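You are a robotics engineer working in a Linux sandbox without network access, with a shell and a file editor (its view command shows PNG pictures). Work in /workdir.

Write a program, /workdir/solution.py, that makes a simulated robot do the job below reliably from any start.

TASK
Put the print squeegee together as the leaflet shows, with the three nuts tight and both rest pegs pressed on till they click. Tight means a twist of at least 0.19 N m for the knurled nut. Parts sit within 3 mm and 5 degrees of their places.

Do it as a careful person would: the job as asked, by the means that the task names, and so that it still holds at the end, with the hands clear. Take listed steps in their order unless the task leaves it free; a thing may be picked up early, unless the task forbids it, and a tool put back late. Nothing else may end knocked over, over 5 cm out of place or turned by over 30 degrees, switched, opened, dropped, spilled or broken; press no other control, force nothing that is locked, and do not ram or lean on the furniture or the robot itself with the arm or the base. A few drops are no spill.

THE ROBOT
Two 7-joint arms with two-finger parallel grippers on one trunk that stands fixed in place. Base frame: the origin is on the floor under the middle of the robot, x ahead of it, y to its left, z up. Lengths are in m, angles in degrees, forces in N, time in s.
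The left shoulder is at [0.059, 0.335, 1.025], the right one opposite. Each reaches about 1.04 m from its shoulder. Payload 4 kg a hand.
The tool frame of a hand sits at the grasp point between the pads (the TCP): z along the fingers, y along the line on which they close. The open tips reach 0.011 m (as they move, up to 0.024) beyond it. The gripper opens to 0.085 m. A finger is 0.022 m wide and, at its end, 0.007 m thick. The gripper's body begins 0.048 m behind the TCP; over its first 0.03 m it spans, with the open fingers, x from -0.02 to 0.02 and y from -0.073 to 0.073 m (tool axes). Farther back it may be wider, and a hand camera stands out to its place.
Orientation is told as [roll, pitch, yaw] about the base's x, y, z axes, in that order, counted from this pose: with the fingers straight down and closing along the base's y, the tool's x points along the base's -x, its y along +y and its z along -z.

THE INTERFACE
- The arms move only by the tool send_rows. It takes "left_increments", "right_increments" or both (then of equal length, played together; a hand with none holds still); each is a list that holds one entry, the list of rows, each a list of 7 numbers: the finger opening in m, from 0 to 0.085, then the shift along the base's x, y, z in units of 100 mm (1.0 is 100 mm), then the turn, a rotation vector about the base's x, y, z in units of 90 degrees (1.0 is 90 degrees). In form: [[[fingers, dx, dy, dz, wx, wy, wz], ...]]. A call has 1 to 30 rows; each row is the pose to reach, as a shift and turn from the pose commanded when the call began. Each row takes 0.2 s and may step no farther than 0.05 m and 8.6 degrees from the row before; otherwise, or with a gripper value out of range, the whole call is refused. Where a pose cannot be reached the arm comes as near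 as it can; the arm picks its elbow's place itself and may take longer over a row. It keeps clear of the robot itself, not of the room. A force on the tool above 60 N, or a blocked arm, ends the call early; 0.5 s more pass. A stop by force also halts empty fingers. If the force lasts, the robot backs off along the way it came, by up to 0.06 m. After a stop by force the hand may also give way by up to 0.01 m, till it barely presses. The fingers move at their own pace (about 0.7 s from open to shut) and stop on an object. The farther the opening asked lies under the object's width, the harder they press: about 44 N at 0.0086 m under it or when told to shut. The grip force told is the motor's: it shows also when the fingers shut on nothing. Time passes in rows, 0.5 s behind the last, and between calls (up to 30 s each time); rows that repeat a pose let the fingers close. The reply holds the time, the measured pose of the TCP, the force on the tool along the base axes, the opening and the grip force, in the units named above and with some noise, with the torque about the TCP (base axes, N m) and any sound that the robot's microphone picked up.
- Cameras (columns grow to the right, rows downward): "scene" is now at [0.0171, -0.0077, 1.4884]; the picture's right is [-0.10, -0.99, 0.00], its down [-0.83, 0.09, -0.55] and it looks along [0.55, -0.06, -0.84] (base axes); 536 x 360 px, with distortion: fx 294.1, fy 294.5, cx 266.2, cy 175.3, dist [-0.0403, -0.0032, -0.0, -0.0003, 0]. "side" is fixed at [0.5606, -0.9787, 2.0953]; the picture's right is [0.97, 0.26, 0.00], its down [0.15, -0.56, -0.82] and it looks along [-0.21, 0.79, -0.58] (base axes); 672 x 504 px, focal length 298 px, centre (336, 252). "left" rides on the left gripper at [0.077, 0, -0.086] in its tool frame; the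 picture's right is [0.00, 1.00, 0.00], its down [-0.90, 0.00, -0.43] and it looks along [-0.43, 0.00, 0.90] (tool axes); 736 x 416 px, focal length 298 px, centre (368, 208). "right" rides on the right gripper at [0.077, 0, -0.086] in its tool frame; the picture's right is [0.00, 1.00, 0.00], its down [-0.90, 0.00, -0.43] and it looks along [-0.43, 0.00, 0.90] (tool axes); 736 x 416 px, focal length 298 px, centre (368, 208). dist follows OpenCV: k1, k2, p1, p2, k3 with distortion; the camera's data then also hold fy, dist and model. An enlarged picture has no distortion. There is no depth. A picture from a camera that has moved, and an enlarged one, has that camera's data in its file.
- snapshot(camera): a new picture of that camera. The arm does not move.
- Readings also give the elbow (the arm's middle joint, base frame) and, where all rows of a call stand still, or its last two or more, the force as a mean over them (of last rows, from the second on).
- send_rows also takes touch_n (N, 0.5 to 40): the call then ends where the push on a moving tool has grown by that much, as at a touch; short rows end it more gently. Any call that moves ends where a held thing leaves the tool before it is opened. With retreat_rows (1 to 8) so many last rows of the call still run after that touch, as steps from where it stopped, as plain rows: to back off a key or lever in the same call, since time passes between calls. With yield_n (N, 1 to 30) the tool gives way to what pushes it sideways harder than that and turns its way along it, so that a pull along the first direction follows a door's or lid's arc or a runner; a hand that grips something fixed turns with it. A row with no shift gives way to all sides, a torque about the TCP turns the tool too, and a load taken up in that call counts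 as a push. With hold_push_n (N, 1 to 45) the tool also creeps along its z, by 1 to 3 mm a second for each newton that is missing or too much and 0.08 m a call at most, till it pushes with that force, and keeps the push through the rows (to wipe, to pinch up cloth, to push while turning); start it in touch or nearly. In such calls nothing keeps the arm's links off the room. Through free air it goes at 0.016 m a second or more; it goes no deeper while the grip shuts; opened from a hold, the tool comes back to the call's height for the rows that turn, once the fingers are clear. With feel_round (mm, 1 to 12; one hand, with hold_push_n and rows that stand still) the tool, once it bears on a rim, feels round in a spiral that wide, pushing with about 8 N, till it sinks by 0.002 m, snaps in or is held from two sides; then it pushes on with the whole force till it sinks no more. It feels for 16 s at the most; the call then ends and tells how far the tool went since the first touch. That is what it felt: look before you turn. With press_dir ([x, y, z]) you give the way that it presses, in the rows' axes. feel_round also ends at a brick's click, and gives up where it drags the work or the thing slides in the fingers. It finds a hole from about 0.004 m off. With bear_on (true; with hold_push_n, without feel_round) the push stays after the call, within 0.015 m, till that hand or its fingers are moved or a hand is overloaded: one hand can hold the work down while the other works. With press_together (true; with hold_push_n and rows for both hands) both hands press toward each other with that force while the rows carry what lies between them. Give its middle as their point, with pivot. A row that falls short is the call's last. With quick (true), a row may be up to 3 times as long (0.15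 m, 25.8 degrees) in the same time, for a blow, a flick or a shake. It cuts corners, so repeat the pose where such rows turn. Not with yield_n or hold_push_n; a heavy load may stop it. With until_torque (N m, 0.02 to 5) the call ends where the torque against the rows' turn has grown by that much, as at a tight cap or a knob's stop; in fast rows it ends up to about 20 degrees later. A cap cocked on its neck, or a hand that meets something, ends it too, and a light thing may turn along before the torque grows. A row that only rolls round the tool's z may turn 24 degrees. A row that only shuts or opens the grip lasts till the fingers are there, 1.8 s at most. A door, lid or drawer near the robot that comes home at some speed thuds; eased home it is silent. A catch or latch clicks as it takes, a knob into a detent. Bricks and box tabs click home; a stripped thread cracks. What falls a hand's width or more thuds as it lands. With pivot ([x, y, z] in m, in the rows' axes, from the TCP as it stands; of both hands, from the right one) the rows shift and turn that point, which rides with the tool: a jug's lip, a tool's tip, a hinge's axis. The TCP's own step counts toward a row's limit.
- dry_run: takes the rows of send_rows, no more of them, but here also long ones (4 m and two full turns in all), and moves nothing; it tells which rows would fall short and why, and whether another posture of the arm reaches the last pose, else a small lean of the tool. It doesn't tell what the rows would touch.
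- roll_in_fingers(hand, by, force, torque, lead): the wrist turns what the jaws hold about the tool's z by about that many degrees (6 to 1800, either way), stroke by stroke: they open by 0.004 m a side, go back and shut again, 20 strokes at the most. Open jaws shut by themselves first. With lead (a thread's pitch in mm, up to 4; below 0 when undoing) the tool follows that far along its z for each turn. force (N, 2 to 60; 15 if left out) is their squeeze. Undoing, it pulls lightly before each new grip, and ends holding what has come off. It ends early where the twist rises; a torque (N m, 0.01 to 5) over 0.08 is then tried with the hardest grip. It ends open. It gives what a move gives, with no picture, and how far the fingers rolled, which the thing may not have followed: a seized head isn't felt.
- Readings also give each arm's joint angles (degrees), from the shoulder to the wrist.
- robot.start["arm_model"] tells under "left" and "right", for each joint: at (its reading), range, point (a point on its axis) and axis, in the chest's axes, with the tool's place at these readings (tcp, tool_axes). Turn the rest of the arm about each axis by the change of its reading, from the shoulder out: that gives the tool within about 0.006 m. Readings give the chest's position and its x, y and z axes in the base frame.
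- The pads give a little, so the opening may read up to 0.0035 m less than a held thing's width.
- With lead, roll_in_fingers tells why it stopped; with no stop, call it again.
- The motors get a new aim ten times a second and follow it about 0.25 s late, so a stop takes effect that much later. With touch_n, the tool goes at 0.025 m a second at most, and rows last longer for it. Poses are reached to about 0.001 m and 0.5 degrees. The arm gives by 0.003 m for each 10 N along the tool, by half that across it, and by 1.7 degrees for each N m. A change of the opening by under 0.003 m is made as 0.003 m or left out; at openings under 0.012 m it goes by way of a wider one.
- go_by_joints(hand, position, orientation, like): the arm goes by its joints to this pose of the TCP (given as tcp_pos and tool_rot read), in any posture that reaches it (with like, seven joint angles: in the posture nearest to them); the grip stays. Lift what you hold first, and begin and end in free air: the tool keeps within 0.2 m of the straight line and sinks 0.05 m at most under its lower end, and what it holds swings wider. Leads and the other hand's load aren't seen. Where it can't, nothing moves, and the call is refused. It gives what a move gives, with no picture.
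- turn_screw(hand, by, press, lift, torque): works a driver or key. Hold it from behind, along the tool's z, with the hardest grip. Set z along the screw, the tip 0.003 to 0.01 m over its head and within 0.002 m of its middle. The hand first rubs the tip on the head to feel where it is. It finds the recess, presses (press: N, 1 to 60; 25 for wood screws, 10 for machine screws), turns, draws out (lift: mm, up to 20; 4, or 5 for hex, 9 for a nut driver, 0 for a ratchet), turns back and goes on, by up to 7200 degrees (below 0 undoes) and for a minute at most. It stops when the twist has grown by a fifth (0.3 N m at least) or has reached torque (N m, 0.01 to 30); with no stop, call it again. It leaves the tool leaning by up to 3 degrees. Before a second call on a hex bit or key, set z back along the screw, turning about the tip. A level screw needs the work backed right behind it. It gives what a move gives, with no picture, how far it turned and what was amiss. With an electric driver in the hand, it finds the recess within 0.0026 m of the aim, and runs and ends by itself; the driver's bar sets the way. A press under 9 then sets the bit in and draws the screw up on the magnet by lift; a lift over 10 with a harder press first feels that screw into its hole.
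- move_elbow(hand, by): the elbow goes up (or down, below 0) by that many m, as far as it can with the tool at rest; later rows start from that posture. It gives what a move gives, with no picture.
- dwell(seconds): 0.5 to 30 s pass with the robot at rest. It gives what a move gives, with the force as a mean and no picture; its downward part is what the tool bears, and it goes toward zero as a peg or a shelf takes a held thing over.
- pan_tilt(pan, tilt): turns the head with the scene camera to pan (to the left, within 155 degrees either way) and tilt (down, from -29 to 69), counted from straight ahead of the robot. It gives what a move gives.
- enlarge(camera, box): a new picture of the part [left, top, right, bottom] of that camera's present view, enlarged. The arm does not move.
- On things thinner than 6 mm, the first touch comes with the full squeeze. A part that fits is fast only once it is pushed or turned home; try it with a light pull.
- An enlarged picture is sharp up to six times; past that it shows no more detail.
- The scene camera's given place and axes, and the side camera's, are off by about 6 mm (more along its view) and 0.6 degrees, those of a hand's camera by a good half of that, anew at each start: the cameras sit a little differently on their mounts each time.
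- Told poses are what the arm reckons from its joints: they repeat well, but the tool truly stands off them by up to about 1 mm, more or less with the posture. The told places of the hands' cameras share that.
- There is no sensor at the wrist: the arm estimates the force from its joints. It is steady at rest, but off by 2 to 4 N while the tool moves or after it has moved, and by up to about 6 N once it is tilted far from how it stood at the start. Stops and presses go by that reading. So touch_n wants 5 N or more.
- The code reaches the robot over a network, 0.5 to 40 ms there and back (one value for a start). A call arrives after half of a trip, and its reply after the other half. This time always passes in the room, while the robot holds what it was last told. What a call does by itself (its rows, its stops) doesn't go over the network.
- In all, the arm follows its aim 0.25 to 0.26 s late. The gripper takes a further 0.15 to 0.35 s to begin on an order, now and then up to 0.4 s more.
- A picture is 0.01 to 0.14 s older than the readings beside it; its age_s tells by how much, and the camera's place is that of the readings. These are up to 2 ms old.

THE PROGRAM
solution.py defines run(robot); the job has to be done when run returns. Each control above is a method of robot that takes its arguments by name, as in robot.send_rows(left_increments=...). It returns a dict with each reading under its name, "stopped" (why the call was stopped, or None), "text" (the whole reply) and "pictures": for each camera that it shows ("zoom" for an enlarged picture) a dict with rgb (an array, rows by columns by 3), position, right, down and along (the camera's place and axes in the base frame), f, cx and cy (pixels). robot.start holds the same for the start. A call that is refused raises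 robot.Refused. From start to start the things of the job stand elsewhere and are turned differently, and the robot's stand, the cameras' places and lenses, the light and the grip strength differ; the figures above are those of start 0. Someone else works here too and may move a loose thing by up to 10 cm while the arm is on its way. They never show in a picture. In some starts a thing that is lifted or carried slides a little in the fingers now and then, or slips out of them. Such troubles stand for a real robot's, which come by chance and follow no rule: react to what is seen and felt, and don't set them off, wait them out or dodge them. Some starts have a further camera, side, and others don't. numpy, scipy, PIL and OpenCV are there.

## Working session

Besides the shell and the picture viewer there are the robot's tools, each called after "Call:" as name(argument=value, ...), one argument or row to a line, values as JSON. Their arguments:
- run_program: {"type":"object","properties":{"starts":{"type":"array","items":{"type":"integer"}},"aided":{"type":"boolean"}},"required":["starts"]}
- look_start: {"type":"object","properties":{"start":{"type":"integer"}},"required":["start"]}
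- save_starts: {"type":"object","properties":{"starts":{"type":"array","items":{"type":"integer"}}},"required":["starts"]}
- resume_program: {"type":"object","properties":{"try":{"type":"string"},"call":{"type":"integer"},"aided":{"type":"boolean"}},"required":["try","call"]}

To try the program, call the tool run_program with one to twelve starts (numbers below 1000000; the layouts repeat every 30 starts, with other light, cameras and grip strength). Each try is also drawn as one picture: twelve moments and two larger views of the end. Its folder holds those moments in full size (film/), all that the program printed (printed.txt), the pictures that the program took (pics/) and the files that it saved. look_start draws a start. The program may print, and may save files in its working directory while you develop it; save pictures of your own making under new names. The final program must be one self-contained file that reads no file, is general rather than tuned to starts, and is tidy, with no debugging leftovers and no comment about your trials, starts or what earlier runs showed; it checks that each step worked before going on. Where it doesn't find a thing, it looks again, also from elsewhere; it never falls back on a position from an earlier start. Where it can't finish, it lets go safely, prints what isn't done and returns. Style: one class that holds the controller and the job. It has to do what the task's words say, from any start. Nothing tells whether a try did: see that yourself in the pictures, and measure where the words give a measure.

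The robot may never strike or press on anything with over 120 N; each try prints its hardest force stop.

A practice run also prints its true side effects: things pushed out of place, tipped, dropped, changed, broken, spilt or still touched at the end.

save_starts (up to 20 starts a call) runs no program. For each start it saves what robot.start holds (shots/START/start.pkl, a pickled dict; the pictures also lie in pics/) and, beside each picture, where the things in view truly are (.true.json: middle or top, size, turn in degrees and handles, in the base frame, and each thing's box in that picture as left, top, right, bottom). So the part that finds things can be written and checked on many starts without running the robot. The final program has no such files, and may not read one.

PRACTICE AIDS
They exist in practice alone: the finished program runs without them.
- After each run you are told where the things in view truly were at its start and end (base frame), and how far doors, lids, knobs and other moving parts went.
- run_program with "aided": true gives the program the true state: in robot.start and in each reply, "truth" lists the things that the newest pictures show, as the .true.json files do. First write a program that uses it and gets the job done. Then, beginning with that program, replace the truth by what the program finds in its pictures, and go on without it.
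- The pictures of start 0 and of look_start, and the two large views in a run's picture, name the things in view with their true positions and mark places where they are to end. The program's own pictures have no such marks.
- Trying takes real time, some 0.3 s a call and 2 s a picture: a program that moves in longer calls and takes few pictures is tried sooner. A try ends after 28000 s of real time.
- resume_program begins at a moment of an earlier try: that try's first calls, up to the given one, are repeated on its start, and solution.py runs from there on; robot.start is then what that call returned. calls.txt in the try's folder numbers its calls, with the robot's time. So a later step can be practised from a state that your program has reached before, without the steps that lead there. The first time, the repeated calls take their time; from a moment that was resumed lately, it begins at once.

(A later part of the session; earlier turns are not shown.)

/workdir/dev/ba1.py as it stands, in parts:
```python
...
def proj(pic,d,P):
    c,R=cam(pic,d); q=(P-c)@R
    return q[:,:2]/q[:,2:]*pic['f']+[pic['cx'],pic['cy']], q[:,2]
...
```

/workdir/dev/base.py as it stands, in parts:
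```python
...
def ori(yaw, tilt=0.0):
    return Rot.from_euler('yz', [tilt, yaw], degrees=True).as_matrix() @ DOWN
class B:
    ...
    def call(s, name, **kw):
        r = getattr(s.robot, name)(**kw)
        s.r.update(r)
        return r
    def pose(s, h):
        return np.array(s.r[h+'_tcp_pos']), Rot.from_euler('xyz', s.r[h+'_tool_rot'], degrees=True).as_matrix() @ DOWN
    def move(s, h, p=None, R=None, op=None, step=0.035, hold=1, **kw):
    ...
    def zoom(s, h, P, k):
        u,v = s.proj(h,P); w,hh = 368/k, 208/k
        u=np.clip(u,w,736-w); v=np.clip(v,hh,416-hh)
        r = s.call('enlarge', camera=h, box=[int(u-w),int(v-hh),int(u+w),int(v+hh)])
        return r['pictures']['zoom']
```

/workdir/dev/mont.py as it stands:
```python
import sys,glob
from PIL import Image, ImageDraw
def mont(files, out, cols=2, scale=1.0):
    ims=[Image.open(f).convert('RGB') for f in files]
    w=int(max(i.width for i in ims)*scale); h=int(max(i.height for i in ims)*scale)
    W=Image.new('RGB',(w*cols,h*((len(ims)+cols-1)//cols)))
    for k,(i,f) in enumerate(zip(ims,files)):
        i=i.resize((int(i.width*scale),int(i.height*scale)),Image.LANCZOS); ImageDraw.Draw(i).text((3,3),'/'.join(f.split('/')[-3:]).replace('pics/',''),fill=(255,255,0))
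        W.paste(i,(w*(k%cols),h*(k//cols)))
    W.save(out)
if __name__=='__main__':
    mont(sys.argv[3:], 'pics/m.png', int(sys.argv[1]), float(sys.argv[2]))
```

Call:
run_program(
  starts=[2,4,5,6,8,17],
  aided=true,
)

```text
start 2: the program ran to its end; ended at 15 s after 9 calls; force stops 0; side effects: none; picture: runs/005_start2/film.png
truly, at the start (base frame, m): squeegee handle middle [0.576, -0.034, 0.757], turned -38.0 degrees; squeegee rubber middle [0.504, -0.155, 0.756], turned -54.0 degrees; clamp bar middle [0.7, -0.011, 0.755], turned -42.0 degrees; knurled nut middle [0.671, -0.332, 0.747], turned 102.0 degrees; knurled nut middle [0.711, -0.226, 0.747], turned 81.0 degrees; knurled nut middle [0.836, -0.189, 0.747], turned 103.0 degrees; rest peg middle [0.462, 0.137, 0.749], turned -138.0 degrees; rest peg middle [0.382, 0.031, 0.749], turned 149.0 degrees; leaflet middle [0.807, 0.114, 0.873], turned -44.0 degrees; batten rest middle [0.504, -0.155, 0.746], turned -54.0 degrees; batten rest middle [0.7, -0.011, 0.746], turned -42.0 degrees
truly, at the end (base frame, m): squeegee handle middle [0.576, -0.034, 0.757], turned -38.0 degrees; squeegee rubber middle [0.504, -0.155, 0.756], turned -54.0 degrees; clamp bar middle [0.7, -0.011, 0.755], turned -42.0 degrees; knurled nut middle [0.671, -0.332, 0.747], turned 102.0 degrees; knurled nut middle [0.711, -0.226, 0.747], turned 81.0 degrees; knurled nut middle [0.836, -0.189, 0.747], turned 103.0 degrees; rest peg middle [0.462, 0.137, 0.749], turned -138.0 degrees; rest peg middle [0.382, 0.031, 0.749], turned 149.0 degrees; batten rest middle [0.7, -0.011, 0.746], turned -42.0 degrees; batten rest middle [0.504, -0.155, 0.746], turned -54.0 degrees; leaflet middle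 [0.807, 0.114, 0.873], turned -44.0 degrees

start 4: the program ran to its end; ended at 12 s after 9 calls; force stops 0; side effects: none; picture: runs/005_start4/film.png
truly, at the start (base frame, m): squeegee handle middle [0.667, 0.006, 0.757], turned 134.0 degrees; squeegee rubber middle [0.613, -0.069, 0.756], turned -40.0 degrees; clamp bar middle [0.77, 0.093, 0.755], turned -48.0 degrees; knurled nut middle [0.617, -0.186, 0.747], turned -50.0 degrees; knurled nut middle [0.758, -0.17, 0.747], turned 14.0 degrees; knurled nut middle [0.505, -0.063, 0.747], turned 12.0 degrees; rest peg middle [0.557, 0.23, 0.749], turned -173.0 degrees; rest peg middle [0.722, 0.05, 0.749], turned -156.0 degrees; batten rest middle [0.613, -0.069, 0.746], turned -40.0 degrees; motor plug middle [0.795, -0.317, 0.746], turned 45.0 degrees; motor plug middle [0.839, -0.273, 0.746], turned 45.0 degrees
truly, at the end (base frame, m): squeegee handle middle [0.667, 0.006, 0.757], turned 134.0 degrees; squeegee rubber middle [0.613, -0.069, 0.756], turned -40.0 degrees; clamp bar middle [0.77, 0.093, 0.755], turned -48.0 degrees; knurled nut middle [0.617, -0.186, 0.747], turned -50.0 degrees; knurled nut middle [0.758, -0.17, 0.747], turned 14.0 degrees; knurled nut middle [0.505, -0.063, 0.747], turned 12.0 degrees; rest peg middle [0.557, 0.23, 0.749], turned -173.0 degrees; rest peg middle [0.722, 0.05, 0.749], turned -156.0 degrees; batten rest middle [0.613, -0.069, 0.746], turned -40.0 degrees; batten rest middle [0.77, 0.093, 0.746], turned -48.0 degrees; leaflet middle [0.906, 0.171, 0.873], turned -45.0 degrees; motor plug middle [0.839, -0.273, 0.746], turned 45.0 degrees; motor plug middle [0.795, -0.317, 0.746], turned 45.0 degrees

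start 5: the program ran to its end; ended at 13 s after 9 calls; force stops 0; side effects: none; picture: runs/005_start5/film.png
truly, at the start (base frame, m): squeegee handle middle [0.59, -0.017, 0.757], turned -42.0 degrees; squeegee rubber middle [0.505, -0.096, 0.756], turned -41.0 degrees; clamp bar middle [0.632, 0.079, 0.755], turned -48.0 degrees; knurled nut middle [0.709, -0.187, 0.747], turned 113.0 degrees; knurled nut middle [0.886, -0.097, 0.747], turned 98.0 degrees; knurled nut middle [0.749, -0.126, 0.747], turned 67.0 degrees; rest peg middle [0.514, 0.201, 0.749], turned 78.0 degrees; rest peg middle [0.498, 0.26, 0.749], turned -113.0 degrees; batten rest middle [0.505, -0.096, 0.746], turned -41.0 degrees; leaflet middle [0.74, 0.216, 0.873], turned -42.0 degrees; batten rest middle [0.632, 0.079, 0.746], turned -48.0 degrees; motor plug middle [0.733, -0.308, 0.746], turned 45.0 degrees; motor plug middle [0.689, -0.352, 0.746], turned 45.0 degrees; motor plug middle [0.777, -0.265, 0.746], turned 45.0 degrees; motor plug middle [0.737, -0.356, 0.746], turned 45.0 degrees; motor plug middle [0.78, -0.312, 0.746], turned 45.0 degrees
truly, at the end (base frame, m): squeegee handle middle [0.59, -0.017, 0.757], turned -42.0 degrees; squeegee rubber middle [0.505, -0.096, 0.756], turned -41.0 degrees; clamp bar middle [0.632, 0.079, 0.755], turned -48.0 degrees; knurled nut middle [0.709, -0.187, 0.747], turned 113.0 degrees; knurled nut middle [0.886, -0.097, 0.747], turned 98.0 degrees; knurled nut middle [0.749, -0.126, 0.747], turned 67.0 degrees; rest peg middle [0.514, 0.201, 0.749], turned 78.0 degrees; rest peg middle [0.498, 0.26, 0.749], turned -113.0 degrees; batten rest middle [0.505, -0.096, 0.746], turned -41.0 degrees; batten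 rest middle [0.632, 0.079, 0.746], turned -48.0 degrees; leaflet middle [0.74, 0.216, 0.873], turned -42.0 degrees; motor plug middle [0.777, -0.265, 0.746], turned 45.0 degrees; motor plug middle [0.733, -0.308, 0.746], turned 45.0 degrees; motor plug middle [0.689, -0.352, 0.746], turned 45.0 degrees; motor plug middle [0.78, -0.312, 0.746], turned 45.0 degrees; motor plug middle [0.737, -0.356, 0.746], turned 45.0 degrees

start 6: the program ran to its end; ended at 12 s after 9 calls; force stops 0; side effects: none; picture: runs/005_start6/film.png
truly, at the start (base frame, m): squeegee handle middle [0.631, -0.084, 0.757], turned -46.0 degrees; squeegee rubber middle [0.523, -0.202, 0.756], turned -54.0 degrees; clamp bar middle [0.692, -0.022, 0.755], turned -36.0 degrees; knurled nut middle [0.528, 0.053, 0.747], turned -170.0 degrees; knurled nut middle [0.821, -0.185, 0.747], turned 56.0 degrees; knurled nut middle [0.78, -0.251, 0.747], turned 3.0 degrees; rest peg middle [0.5, -0.058, 0.749], turned -21.0 degrees; rest peg middle [0.438, 0.095, 0.749], turned -33.0 degrees; batten rest middle [0.523, -0.202, 0.746], turned -54.0 degrees; batten rest middle [0.692, -0.022, 0.746], turned -36.0 degrees; motor plug middle [0.689, -0.423, 0.746], turned 45.0 degrees; motor plug middle [0.733, -0.379, 0.746], turned 45.0 degrees; motor plug middle [0.737, -0.426, 0.746], turned 45.0 degrees; motor plug middle [0.777, -0.335, 0.746], turned 45.0 degrees; leaflet middle [0.853, 0.096, 0.873], turned -42.0 degrees
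truly, at the end (base frame, m): squeegee handle middle [0.631, -0.084, 0.757], turned -46.0 degrees; squeegee rubber middle [0.523, -0.202, 0.756], turned -54.0 degrees; clamp bar middle [0.692, -0.022, 0.755], turned -36.0 degrees; knurled nut middle [0.528, 0.053, 0.747], turned -170.0 degrees; knurled nut middle [0.821, -0.185, 0.747], turned 56.0 degrees; knurled nut middle [0.78, -0.251, 0.747], turned 3.0 degrees; rest peg middle [0.5, -0.058, 0.749], turned -21.0 degrees; rest peg middle [0.438, 0.095, 0.749], turned -33.0 degrees; batten rest middle [0.692, -0.022, 0.746], turned -36.0 degrees; batten rest middle [0.523, -0.202, 0.746], turned -54.0 degrees; leaflet middle [0.853, 0.096, 0.873], turned -42.0 degrees

start 8: the program ran to its end; ended at 13 s after 9 calls; force stops 0; side effects: none; picture: runs/005_start8/film.png
truly, at the start (base frame, m): squeegee handle middle [0.656, -0.185, 0.757], turned -42.0 degrees; squeegee rubber middle [0.544, -0.286, 0.756], turned -51.0 degrees; clamp bar middle [0.67, -0.057, 0.755], turned -47.0 degrees; knurled nut middle [0.898, -0.299, 0.747], turned -93.0 degrees; knurled nut middle [0.668, -0.303, 0.747], turned 142.0 degrees; knurled nut middle [0.842, -0.282, 0.747], turned -104.0 degrees; rest peg middle [0.488, -0.058, 0.749], turned 111.0 degrees; rest peg middle [0.432, -0.126, 0.749], turned 119.0 degrees; batten rest middle [0.544, -0.286, 0.746], turned -51.0 degrees; motor plug middle [0.725, -0.529, 0.746], turned 45.0 degrees; motor plug middle [0.768, -0.485, 0.746], turned 45.0 degrees; motor plug middle [0.772, -0.532, 0.746], turned 45.0 degrees; motor plug middle [0.812, -0.441, 0.746], turned 45.0 degrees; motor plug middle [0.816, -0.489, 0.746], turned 45.0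 degrees; batten rest middle [0.67, -0.057, 0.746], turned -47.0 degrees; leaflet middle [0.823, 0.038, 0.873], turned -41.0 degrees
truly, at the end (base frame, m): squeegee handle middle [0.656, -0.185, 0.757], turned -42.0 degrees; squeegee rubber middle [0.544, -0.286, 0.756], turned -51.0 degrees; clamp bar middle [0.67, -0.057, 0.755], turned -47.0 degrees; knurled nut middle [0.898, -0.299, 0.747], turned -93.0 degrees; knurled nut middle [0.668, -0.303, 0.747], turned 142.0 degrees; knurled nut middle [0.842, -0.282, 0.747], turned -104.0 degrees; rest peg middle [0.488, -0.058, 0.749], turned 111.0 degrees; rest peg middle [0.432, -0.126, 0.749], turned 119.0 degrees; batten rest middle [0.67, -0.057, 0.746], turned -47.0 degrees; batten rest middle [0.544, -0.286, 0.746], turned -51.0 degrees; leaflet middle [0.823, 0.038, 0.873], turned -41.0 degrees

start 17: the program ran to its end; ended at 16 s after 9 calls; force stops 0; side effects: none; picture: runs/005_start17/film.png
truly, at the start (base frame, m): squeegee handle middle [0.629, -0.017, 0.757], turned -42.0 degrees; squeegee rubber middle [0.562, -0.138, 0.756], turned -48.0 degrees; clamp bar middle [0.707, 0.059, 0.755], turned -30.0 degrees; knurled nut middle [0.741, -0.18, 0.747], turned -97.0 degrees; knurled nut middle [0.711, -0.228, 0.747], turned 134.0 degrees; knurled nut middle [0.813, -0.131, 0.747], turned 36.0 degrees; rest peg middle [0.359, -0.03, 0.749], turned 169.0 degrees; rest peg middle [0.423, -0.038, 0.749], turned 177.0 degrees; batten rest middle [0.562, -0.138, 0.746], turned -48.0 degrees; batten rest middle [0.707, 0.059, 0.746], turned -30.0 degrees; motor plug middle [0.725, -0.388, 0.746], turned 45.0 degrees; motor plug middle [0.768, -0.344, 0.746],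 turned 45.0 degrees; motor plug middle [0.772, -0.391, 0.746], turned 45.0 degrees
truly, at the end (base frame, m): squeegee handle middle [0.629, -0.017, 0.757], turned -42.0 degrees; squeegee rubber middle [0.562, -0.138, 0.756], turned -48.0 degrees; clamp bar middle [0.707, 0.059, 0.755], turned -30.0 degrees; knurled nut middle [0.741, -0.18, 0.747], turned -97.0 degrees; knurled nut middle [0.711, -0.228, 0.747], turned 134.0 degrees; knurled nut middle [0.813, -0.131, 0.747], turned 36.0 degrees; rest peg middle [0.359, -0.03, 0.749], turned 169.0 degrees; rest peg middle [0.423, -0.038, 0.749], turned 177.0 degrees; batten rest middle [0.562, -0.138, 0.746], turned -48.0 degrees; batten rest middle [0.707, 0.059, 0.746], turned -30.0 degrees; leaflet middle [0.899, 0.112, 0.873], turned -47.0 degrees; motor plug middle [0.812, -0.3, 0.746], turned 45.0 degrees
```

```bash
cd /workdir; python3 dev/mont.py 3 1 runs/005_*/pics/*zoom.png; ls runs/005_start2/pics
```

```text
000_left.json
000_left.png
000_right.json
000_right.png
000_scene.json
000_scene.png
000_side.json
000_side.png
007_scene.json
007_scene.png
008_zoom.json
008_zoom.png
011_right.json
011_right.png
```

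View /workdir/pics/m.png

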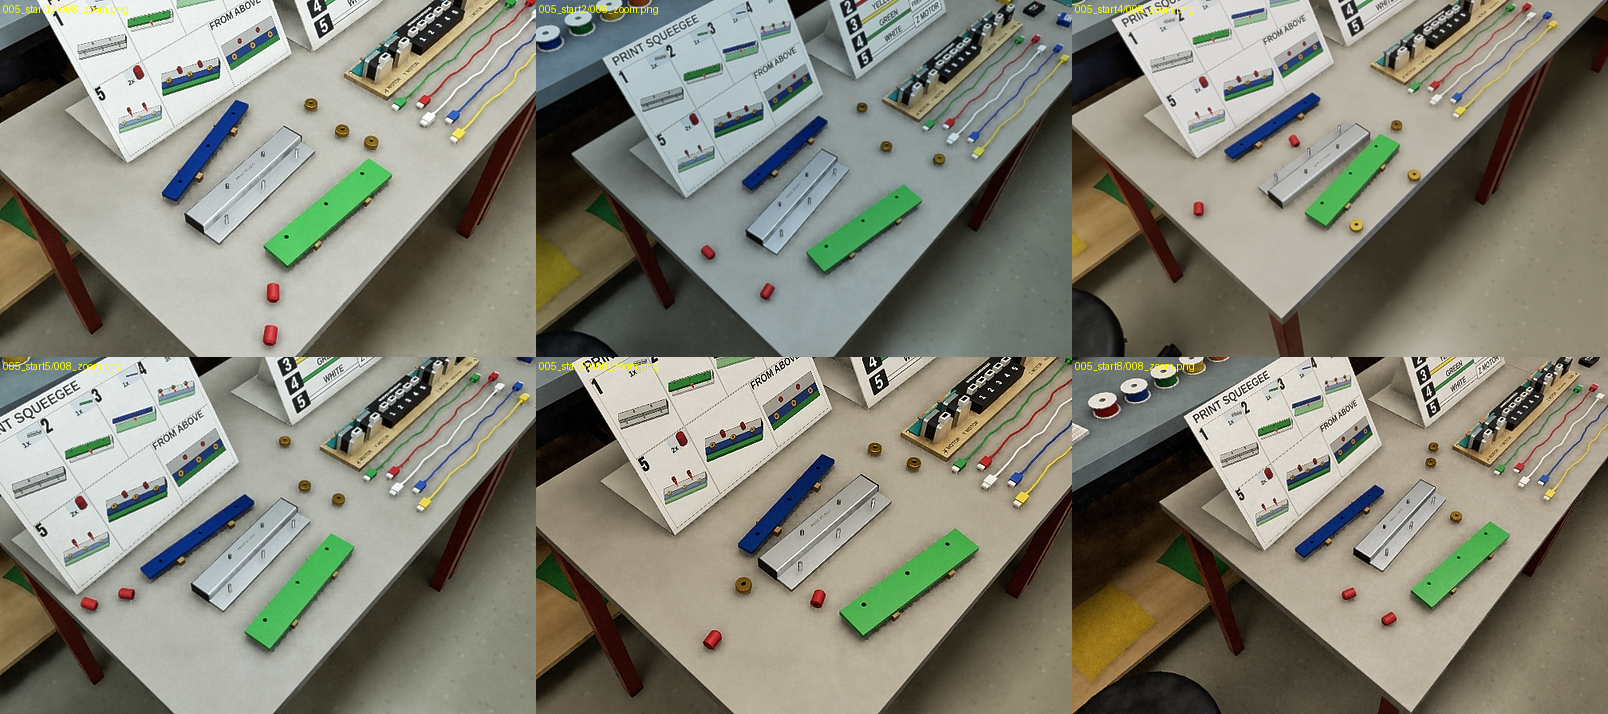

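```bash
cd /workdir; cat > dev/e4.py <<'EOF'
def run(robot):
    b = B(robot); log=[]
    out=open('out.txt','w')
    def P(*a): print(*a,file=out); out.flush()
    # left camera looks horizontally at the right hand
    b.move('left',[0.36,0.27,1.12],ori(0)); b.move('right',[0.40,-0.16,1.0],ori(0))
    b.move('left',[0.40,0.16,1.19],ori(90,-45),hold=2)
    for yaw,op in((0,.085),(-90,.085),(-90,.05),(-90,.02)):
        b.move('right',[0.40,-0.16,1.0],ori(yaw),op=op,hold=4)
        log.append(dict(pic=b.zoom('left',[0.40,-0.16,1.08],1.8),r=dict(b.r)))
    pickle.dump(log,open('log.pkl','wb'))
    b.move('left',[0.33,0.45,1.12],ori(30))
    h='right'
    def err(p,R):
        p0,R0=b.pose(h); return (np.array(p)-p0)*1000, Rot.from_matrix(R@R0.T).as_rotvec(degrees=True)
    for p,R in (([0.62,-0.08,0.85],ori(-44)),([0.55,0.0,0.85],ori(-224)),([0.42,0.03,0.80],ori(-44))):
        if p[0]==0.55: b.move(h,p,ori(-130))
        if p[0]==0.42: b.move(h,[0.42,0.03,0.85],ori(-130))
        for k in range(5):
            b.move(h,p,R); P('servo',k,*err(p,R),b.r['t'],b.r['right_ft_force'])
        b.call('send_rows',right_increments=[[[0.02,0,0,-0.03*i,0,0,0] for i in range(1,6)]],touch_n=8); P('down',*err(p,R),b.r['t'])
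    for op in (0.0,0.02,0.03,0.05,0.06,0.085):
        b.move(h,[0.42,0.03,0.775],ori(-44),op=op,hold=5)
        r=b.call('send_rows',right_increments=[[[op,0,0,-0.015*i,0,0,0] for i in range(1,25)]],touch_n=6)
        P('touch',op,r['right_gripper_width'],r['right_tcp_pos'],r['right_ft_force'],r['stopped'],r['t'])
        r=b.call('dwell',seconds=0.5); P('   ',r['right_tcp_pos'],r['right_ft_force'])
        r=b.call('send_rows',right_increments=[[[op,0,0,0.0,0,0,0]]*2]); P('   ',r['right_tcp_pos'],r['right_ft_force'])
    P(r['text'])
    b.move(h,[0.42,0.03,0.875])
EOF
cat dev/base.py dev/e4.py > solution.py
```

```text
(no output)
```

Call:
run_program(
  starts=[0],
)

```text
start 0: the program ran to its end; ended at 93 s after 57 calls; force stops 0; side effects: none; picture: runs/006_start0/film.png
truly, at the start (base frame, m): squeegee handle middle [0.66, -0.077, 0.757], turned -44.0 degrees; squeegee rubber middle [0.524, -0.142, 0.756], turned -43.0 degrees; clamp bar middle [0.668, 0.048, 0.755], turned -38.0 degrees; knurled nut middle [0.646, -0.25, 0.747], turned 61.0 degrees; knurled nut middle [0.643, -0.168, 0.747], turned 134.0 degrees; knurled nut middle [0.815, -0.095, 0.747], turned 164.0 degrees; rest peg middle [0.442, 0.127, 0.749], turned 90.0 degrees; rest peg middle [0.544, 0.028, 0.749], turned -83.0 degrees; batten rest middle [0.524, -0.142, 0.746], turned -43.0 degrees; batten rest middle [0.668, 0.048, 0.746], turned -38.0 degrees
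truly, at the end (base frame, m): squeegee handle middle [0.66, -0.077, 0.757], turned -44.0 degrees; squeegee rubber middle [0.524, -0.142, 0.756], turned -43.0 degrees; clamp bar middle [0.668, 0.048, 0.755], turned -38.0 degrees; knurled nut middle [0.646, -0.25, 0.747], turned 61.0 degrees; knurled nut middle [0.643, -0.168, 0.747], turned 134.0 degrees; knurled nut middle [0.815, -0.095, 0.747], turned 164.0 degrees; rest peg middle [0.442, 0.127, 0.749], turned 90.0 degrees; rest peg middle [0.544, 0.028, 0.749], turned -83.0 degrees; batten rest middle [0.524, -0.142, 0.746], turned -43.0 degrees; batten rest middle [0.668, 0.048, 0.746], turned -38.0 degrees
```

```bash
cd /workdir; cat runs/006_start0/out.txt | cut -c1-220; cat > dev/geo2.py <<'EOF'
import sys; sys.path.insert(0,'dev')
from ba1 import *
from PIL import Image
log=pickle.load(open('runs/006_start0/log.pkl','rb'))
d=np.r_[np.array([0.51,-0.67,3.67])/1000,np.radians([0,0.57,-.17])]
rows=[]
for l in log:
    c=np.array(l['r']['right_tcp_pos'])
    X,Z=np.meshgrid(np.arange(-.12,.10,.0005),np.arange(.20,-.04,-.0005))
    P=c+X[...,None]*[1,0,0]+Z[...,None]*[0,0,1]
    uv,_=proj(l['pic'],d,P.reshape(-1,3)); uv=uv.reshape(*X.shape,2).astype(np.float32)
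    im=cv2.remap(l['pic']['rgb'],uv[...,0],uv[...,1],cv2.INTER_CUBIC)
    im=(255*(im/255.)**0.6).astype(np.uint8)
    for x in range(-120,100,20):
        for z in range(-40,200,20): cv2.circle(im,(240+x*2,400-z*2),1,(255,0,0) if x and z else (0,255,0),-1)
    rows.append(im)
Image.fromarray(np.hstack(rows)).save('pics/m.png')
EOF
python3 dev/geo2.py
```

```text
servo 0 [0.4 0.2 0.5] [ 0.1435 -0.1393  0.3   ] 21.6 [-0.8, -0.8, 2.0]
servo 1 [ 0.4 -0.4 -0.7] [ 0.1441 -0.1387 -0.2   ] 22.5 [0.4, -0.5, 2.4]
servo 2 [-0.3  1.1  0.8] [ 0.1441 -0.1387 -0.2   ] 23.4 [-0.6, 0.7, 2.8]
servo 3 [ 0.  -0.5 -0.6] [0.2069 0.3567 0.2996] 24.4 [-1.3, -0.7, 2.9]
servo 4 [-0.1 -0.3  0.3] [-0.3521 -0.0775 -0.1995] 25.3 [-0.2, 1.9, 0.3]
down [-0.1  0.1 15.3] [-0.3521 -0.0775 -0.1995] 26.8
servo 0 [-0.2 -0.3 -0.6] [-0.0746  0.2108 -0.1002] 33.6 [-0.3, 1.2, 0.8]
servo 1 [ 0.9 -0.5  0.5] [-0.0746  0.2108 -0.1002] 34.5 [-0.2, 1.4, 2.9]
servo 2 [-0.6  1.2  0. ] [ 0.36  -0.347 -0.1  ] 35.5 [0.6, 0.6, 0.5]
servo 3 [ 0.3 -1.2 -0.3] [-0.1375 -0.2848  0.3997] 36.4 [2.2, 0.5, 1.9]
servo 4 [-0.4  0.9  0.2] [-0.0746  0.2108 -0.1002] 37.3 [0.2, -0.5, 1.2]
down [ 0.4  0.9 14.8] [-0.0026  0.1414 -0.1001] 38.8
servo 0 [ 0.7 -0.7  0.8] [ 0.4215  0.1495 -0.1993] 45.7 [-0.8, -0.8, 2.5]
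servo 1 [-0.2 -0.1  0.1] [-0.2805 -0.1461  0.1003] 46.6 [-0.4, -0.9, 1.6]
servo 2 [ 0.1  0.  -0.6] [ 0.1437 -0.1391  0.1   ] 47.5 [0.3, 0.1, 2.4]
servo 3 [-0.7  0.1  0.6] [ 0.1437 -0.1391  0.1   ] 48.4 [0.6, -1.1, 3.3]
servo 4 [ 0.5  0.2 -0.2] [-0.2898  0.4195  0.0996] 49.4 [0.4, 0.3, 1.2]
down [ 1.2  0.9 14.8] [-0.218   0.35    0.0997] 50.9
touch 0.0 0.0 [0.4208, 0.0304, 0.7639] [-0.1, -0.5, 2.9] stopped in row 11 (right hand): the force on the tool changed by as much as was asked; the commanded pose now lies on the row's line, as far along as the tool got 
    [0.4209, 0.0305, 0.7639] [0.2, -0.3, 2.4]
    [0.4209, 0.0305, 0.7639] [0.1, -0.4, 2.5]
touch 0.02 0.02 [0.4199, 0.0304, 0.7645] [-1.0, -1.6, 1.8] stopped in row 11 (right hand): the force on the tool changed by as much as was asked; the commanded pose now lies on the row's line, as far along as the tool go
    [0.4199, 0.0305, 0.7645] [-1.0, -1.3, 1.5]
    [0.4199, 0.0305, 0.7645] [-1.1, -1.3, 1.4]
touch 0.03 0.0301 [0.4201, 0.0295, 0.7637] [0.6, -1.2, 2.3] stopped in row 11 (right hand): the force on the tool changed by as much as was asked; the commanded pose now lies on the row's line, as far along as the tool g
    [0.4201, 0.0295, 0.7637] [0.4, -1.2, 1.6]
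    [0.4202, 0.0296, 0.7637] [0.4, -1.1, 1.5]
touch 0.05 0.05 [0.42, 0.0302, 0.7611] [0.5, 0.8, 2.2] stopped in row 12 (right hand): the force on the tool changed by as much as was asked; the commanded pose now lies on the row's line, as far along as the tool got 74
    [0.42, 0.0303, 0.7611] [0.4, 0.7, 1.9]
    [0.42, 0.0303, 0.7611] [0.6, 0.7, 1.8]
touch 0.06 0.0599 [0.42, 0.0302, 0.759] [-0.3, 0.4, 1.9] stopped in row 15 (right hand): the force on the tool changed by as much as was asked; the commanded pose now lies on the row's line, as far along as the tool got 
    [0.42, 0.0302, 0.7591] [-0.4, 0.4, 1.5]
    [0.42, 0.0302, 0.7591] [-0.5, 0.4, 1.5]
touch 0.085 0.0851 [0.4196, 0.03, 0.7509] [-1.2, 0.4, 3.2] stopped in row 18 (right hand): the force on the tool changed by as much as was asked; the commanded pose now lies on the row's line, as far along as the tool go
    [0.4197, 0.0301, 0.7509] [-1.4, 0.3, 3.1]
    [0.4197, 0.0301, 0.7509] [-1.3, 0.4, 2.9]
t: 91.4
left_tcp_pos: [0.3297, 0.4494, 1.1195]
left_tool_rot: [0.1, 0.1, 29.9]
left_ft_force: [1.1, 0.4, 0.3]
left_mean force: [1.1, 0.44, 0.3]
left_torque: [-0.08, -0.06, 0.05]
left_gripper_width: 0.0851
left_finger_force: 0.0
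left_joint angles: [74.1, -25.3, 66.6, 96.9, 23.1, 93.6, 141.8]
left_elbow: [0.021, 0.4999, 1.408]
right_tcp_pos: [0.4197, 0.0301, 0.7509]
right_tool_rot: [0.0, -0.1, -43.6]
right_ft_force: [-1.3, 0.4, 2.9]
right_mean force: [-1.36, 0.39, 3.01]
right_torque: [0.08, -0.18, 0.05]
right_gripper_width: 0.0851
right_finger_force: 0.1
right_joint angles: [23.2, 55.0, -37.5, 92.4, 42.6, 47.7, 57.7]
right_elbow: [0.377, -0.2009, 1.2689]
right joints allow a turn about the tool's z of: [310.0, -130.0]
chest position: [0.0001, 0.0001, 1.0247]
chest axes: [[1.0, 0.0, 0.0], [0.0, 1.0, 0.0], [0.0, 0.0, 1.0]]
head pan, tilt: [-6.0, 56.7]
```

View /workdir/pics/m.png

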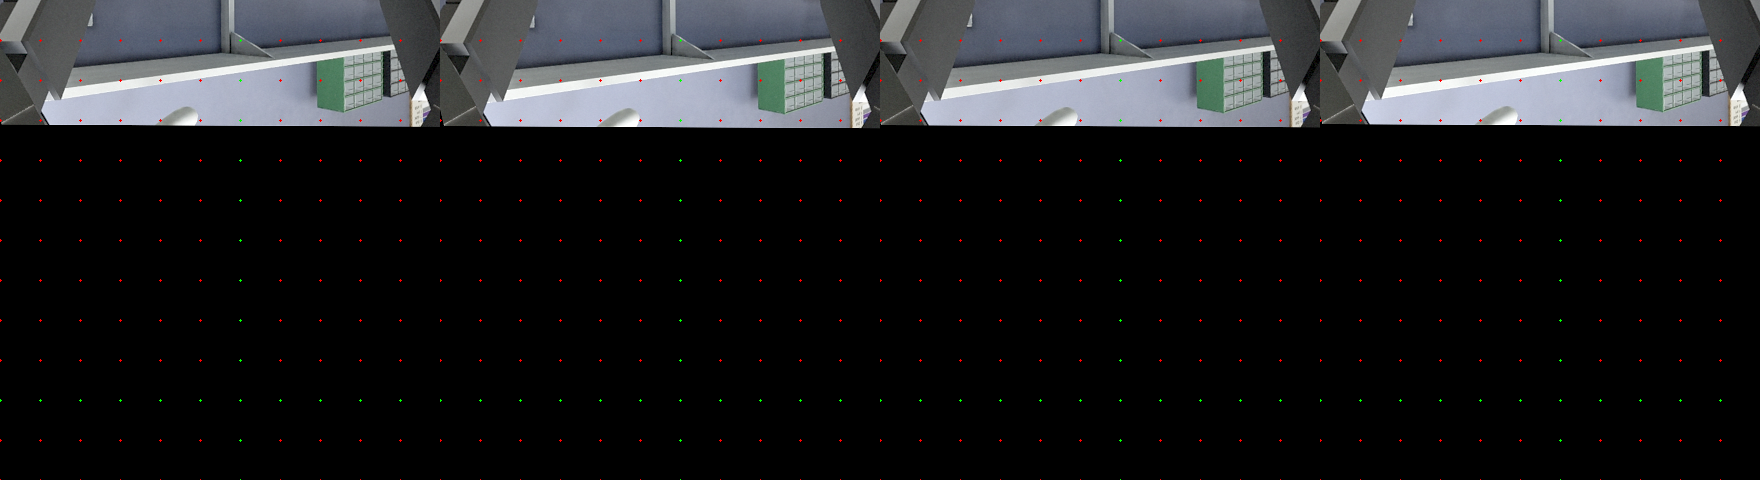

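```bash
cd /workdir; cat > dev/e5.py <<'EOF'
def run(robot):
    b = B(robot); log=[]
    out=open('out.txt','w')
    def P(*a): print(*a,file=out); out.flush()
    b.move('right',[0.40,-0.16,1.2],ori(0)); b.move('left',[0.50,0.17,1.12],ori(0))
    b.move('right',[0.32,-0.06,1.2],ori(45,-55),hold=2)
    for yaw,op in((45,.085),(135,.085),(135,.05),(135,.02)):
        b.move('left',[0.50,0.17,1.12],ori(yaw),op=op,hold=4)
        log.append(dict(pic=b.zoom('right',[0.50,0.17,1.2],1.4),r=dict(b.r)))
    pickle.dump(log,open('log.pkl','wb'))
    b.move('left',[0.33,0.45,1.12],ori(30))
    h='right'
    b.move(h,[0.5,-0.08,1.0],ori(-44))
    b.move(h,[0.62,-0.08,0.88],ori(-44))
    p0,R0=b.pose(h); c=np.zeros(3)
    def step(d,tag,n=1,**kw):
        nonlocal c
        d=np.array(d,float); c=c+d
        b.call('send_rows',right_increments=[[[0.085,*(float(x) for x in d/100*(i+1)/n),0,0,0] for i in range(n)]],**kw)
        p,R=b.pose(h); return np.round(np.r_[(p-p0)*1000-c, Rot.from_matrix(R@R0.T).as_rotvec(degrees=True)],1)+0.0
    for tag,d,n,kw in (('z.1',[0,0,-.1],1,{}),('z.3',[0,0,-.3],1,{}),('z1',[0,0,-1],1,{}),('z3',[0,0,-3],3,{}),('zt',[0,0,-2],4,dict(touch_n=10)),('x.1',[.1,0,0],1,{}),('x.3',[.3,0,0],1,{})):
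        P(tag, ' '.join(str(step(d,tag,n,**kw)).replace('  ',' ') for k in range(6)))
    for k in range(4): P('updown',step([0,0,10],'',2),step([0,0,-10],'',2))
EOF
cat dev/base.py dev/e5.py > solution.py
```

```text
(no output)
```

Call:
run_program(
  starts=[0],
  aided=true,
)

```text
start 0: the program ran to its end; ended at 69 s after 64 calls; force stops 0; side effects: none; picture: runs/007_start0/film.png
truly, at the start (base frame, m): squeegee handle middle [0.66, -0.077, 0.757], turned -44.0 degrees; squeegee rubber middle [0.524, -0.142, 0.756], turned -43.0 degrees; clamp bar middle [0.668, 0.048, 0.755], turned -38.0 degrees; knurled nut middle [0.646, -0.25, 0.747], turned 61.0 degrees; knurled nut middle [0.643, -0.168, 0.747], turned 134.0 degrees; knurled nut middle [0.815, -0.095, 0.747], turned 164.0 degrees; rest peg middle [0.442, 0.127, 0.749], turned 90.0 degrees; rest peg middle [0.544, 0.028, 0.749], turned -83.0 degrees; batten rest middle [0.524, -0.142, 0.746], turned -43.0 degrees; batten rest middle [0.668, 0.048, 0.746], turned -38.0 degrees
truly, at the end (base frame, m): squeegee handle middle [0.66, -0.077, 0.757], turned -44.0 degrees; squeegee rubber middle [0.524, -0.142, 0.756], turned -43.0 degrees; clamp bar middle [0.668, 0.048, 0.755], turned -38.0 degrees; knurled nut middle [0.646, -0.25, 0.747], turned 61.0 degrees; knurled nut middle [0.643, -0.168, 0.747], turned 134.0 degrees; knurled nut middle [0.815, -0.095, 0.747], turned 164.0 degrees; rest peg middle [0.442, 0.127, 0.749], turned 90.0 degrees; rest peg middle [0.544, 0.028, 0.749], turned -83.0 degrees; batten rest middle [0.524, -0.142, 0.746], turned -43.0 degrees; batten rest middle [0.668, 0.048, 0.746], turned -38.0 degrees; motor plug middle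 [0.812, -0.3, 0.746], turned 45.0 degrees; motor plug middle [0.768, -0.344, 0.746], turned 45.0 degrees; leaflet middle [0.87, 0.132, 0.873], turned -31.0 degrees; motor plug middle [0.724, -0.388, 0.746], turned 45.0 degrees; motor plug middle [0.816, -0.348, 0.746], turned 45.0 degrees; motor plug middle [0.772, -0.391, 0.746], turned 45.0 degrees
```

```bash
cd /workdir; cat runs/007_start0/out.txt | cut -c1-260; sed -i 's/006_start0/007_start0/; s/right_tcp_pos/left_tcp_pos/; s/\[0.51,-0.67,3.67\]/[0.86,-0.89,6.42]/; s/\[0,0.57,-.17\]/[-0.36,-0.56,0.57]/; s/\*\[1,0,0\]/*[.7071,-.7071,0]/' dev/geo2.py; python3 dev/geo2.py
```

```text
z.1 [-0.1 0.1 0.8 0. -0.1 0. ] [-0.2 0.1 0.8 -0.1 -0.1 0. ] [-0.2 0.1 0.9 -0.1 -0.1 0. ] [-0.2 0.1 1. -0.1 -0.1 0. ] [-0.2 0.1 1.1 -0.1 -0.1 0. ] [-0.2 0.1 1.2 -0.1 -0.1 0. ]
z.3 [-0.2 0.3 0.7 -0.1 -0.1 0. ] [-0.1 0.3 1. -0.1 -0.1 0. ] [-0.1 0.3 1.4 -0.1 -0.1 0. ] [-0.4 0.3 0.7 -0.1 -0.1 0. ] [-0.4 0.4 1.1 -0.1 -0.1 0. ] [-0.4 0.3 1.4 -0.1 -0.1 0. ]
z1 [-0.3 0.2 0.8 -0.1 -0.1 0. ] [ 0.  0.1 0.8 -0.1 -0.1 0. ] [ 0.1 0.1 1. -0.1 -0.1 0. ] [-0.2 0.2 0.7 -0.1 -0.1 0. ] [-0.2 0.2 0.6 -0.1 -0.1 0. ] [-0.3 0.2 0.5 -0.1 -0.1 0. ]
z3 [ 0.  0.5 0.6 -0.1 -0.1 0. ] [-0.5 0.1 0.2 -0.1 -0.1 0. ] [-0.1 0.2 0.9 -0.1 -0.1 0. ] [-0.1 0.3 0.4 -0.1 -0.1 0. ] [ 0.1 0.3 1.2 -0.1 -0.1 0. ] [ 0.4 0.4 0.5 -0.1 -0.1 0. ]
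zt [ 0.4 0.7 0.7 -0.1 -0.1 0. ] [ 0.4 0.6 0.7 -0.1 -0.1 0. ] [ 0.1 0.6 0.6 -0.1 -0.1 0. ] [ 0.4 0.7 0.5 -0.1 -0.1 0. ] [ 0.2 0.8 0.3 -0.1 -0.1 0. ] [ 0.1 0.7 1.3 -0.1 -0.1 0. ]
x.1 [ 0.  0.8 1.5 -0.1 -0.1 0. ] [-0.1 0.8 1.5 -0.1 -0.1 0. ] [-0.2 0.7 1.5 -0.1 -0.1 0. ] [-0.3 0.8 1.5 -0.1 -0.1 0. ] [-0.4 0.8 1.5 -0.1 -0.1 0. ] [-0.5 0.8 1.5 -0.1 -0.1 0. ]
x.3 [ 0.3 0.4 0.2 -0.1 -0.1 0. ] [ 0.  0.5 0.5 -0.1 -0.1 0. ] [-0.3 0.5 0.5 -0.1 -0.1 0. ] [ 0.3 0.5 0.3 -0.1 -0.1 0. ] [-0.1 0.5 0.2 -0.1 -0.1 0. ] [-0.4 0.6 0.3 -0.1 -0.1 0. ]
updown [ 0.2  0.4  1.5  0.  -0.1  0. ] [-0.1  0.5  0.7 -0.1 -0.1  0. ]
updown [-0.3  0.2  1.4  0.  -0.1  0. ] [ 0.   0.4  0.4 -0.1 -0.1  0. ]
updown [ 0.2  0.3  1.4  0.  -0.1  0. ] [ 0.4  0.1  0.9 -0.1 -0.1  0. ]
updown [ 0.1 -0.1  1.1  0.  -0.1  0. ] [-0.1  0.2  0.7 -0.1 -0.1  0. ]
```

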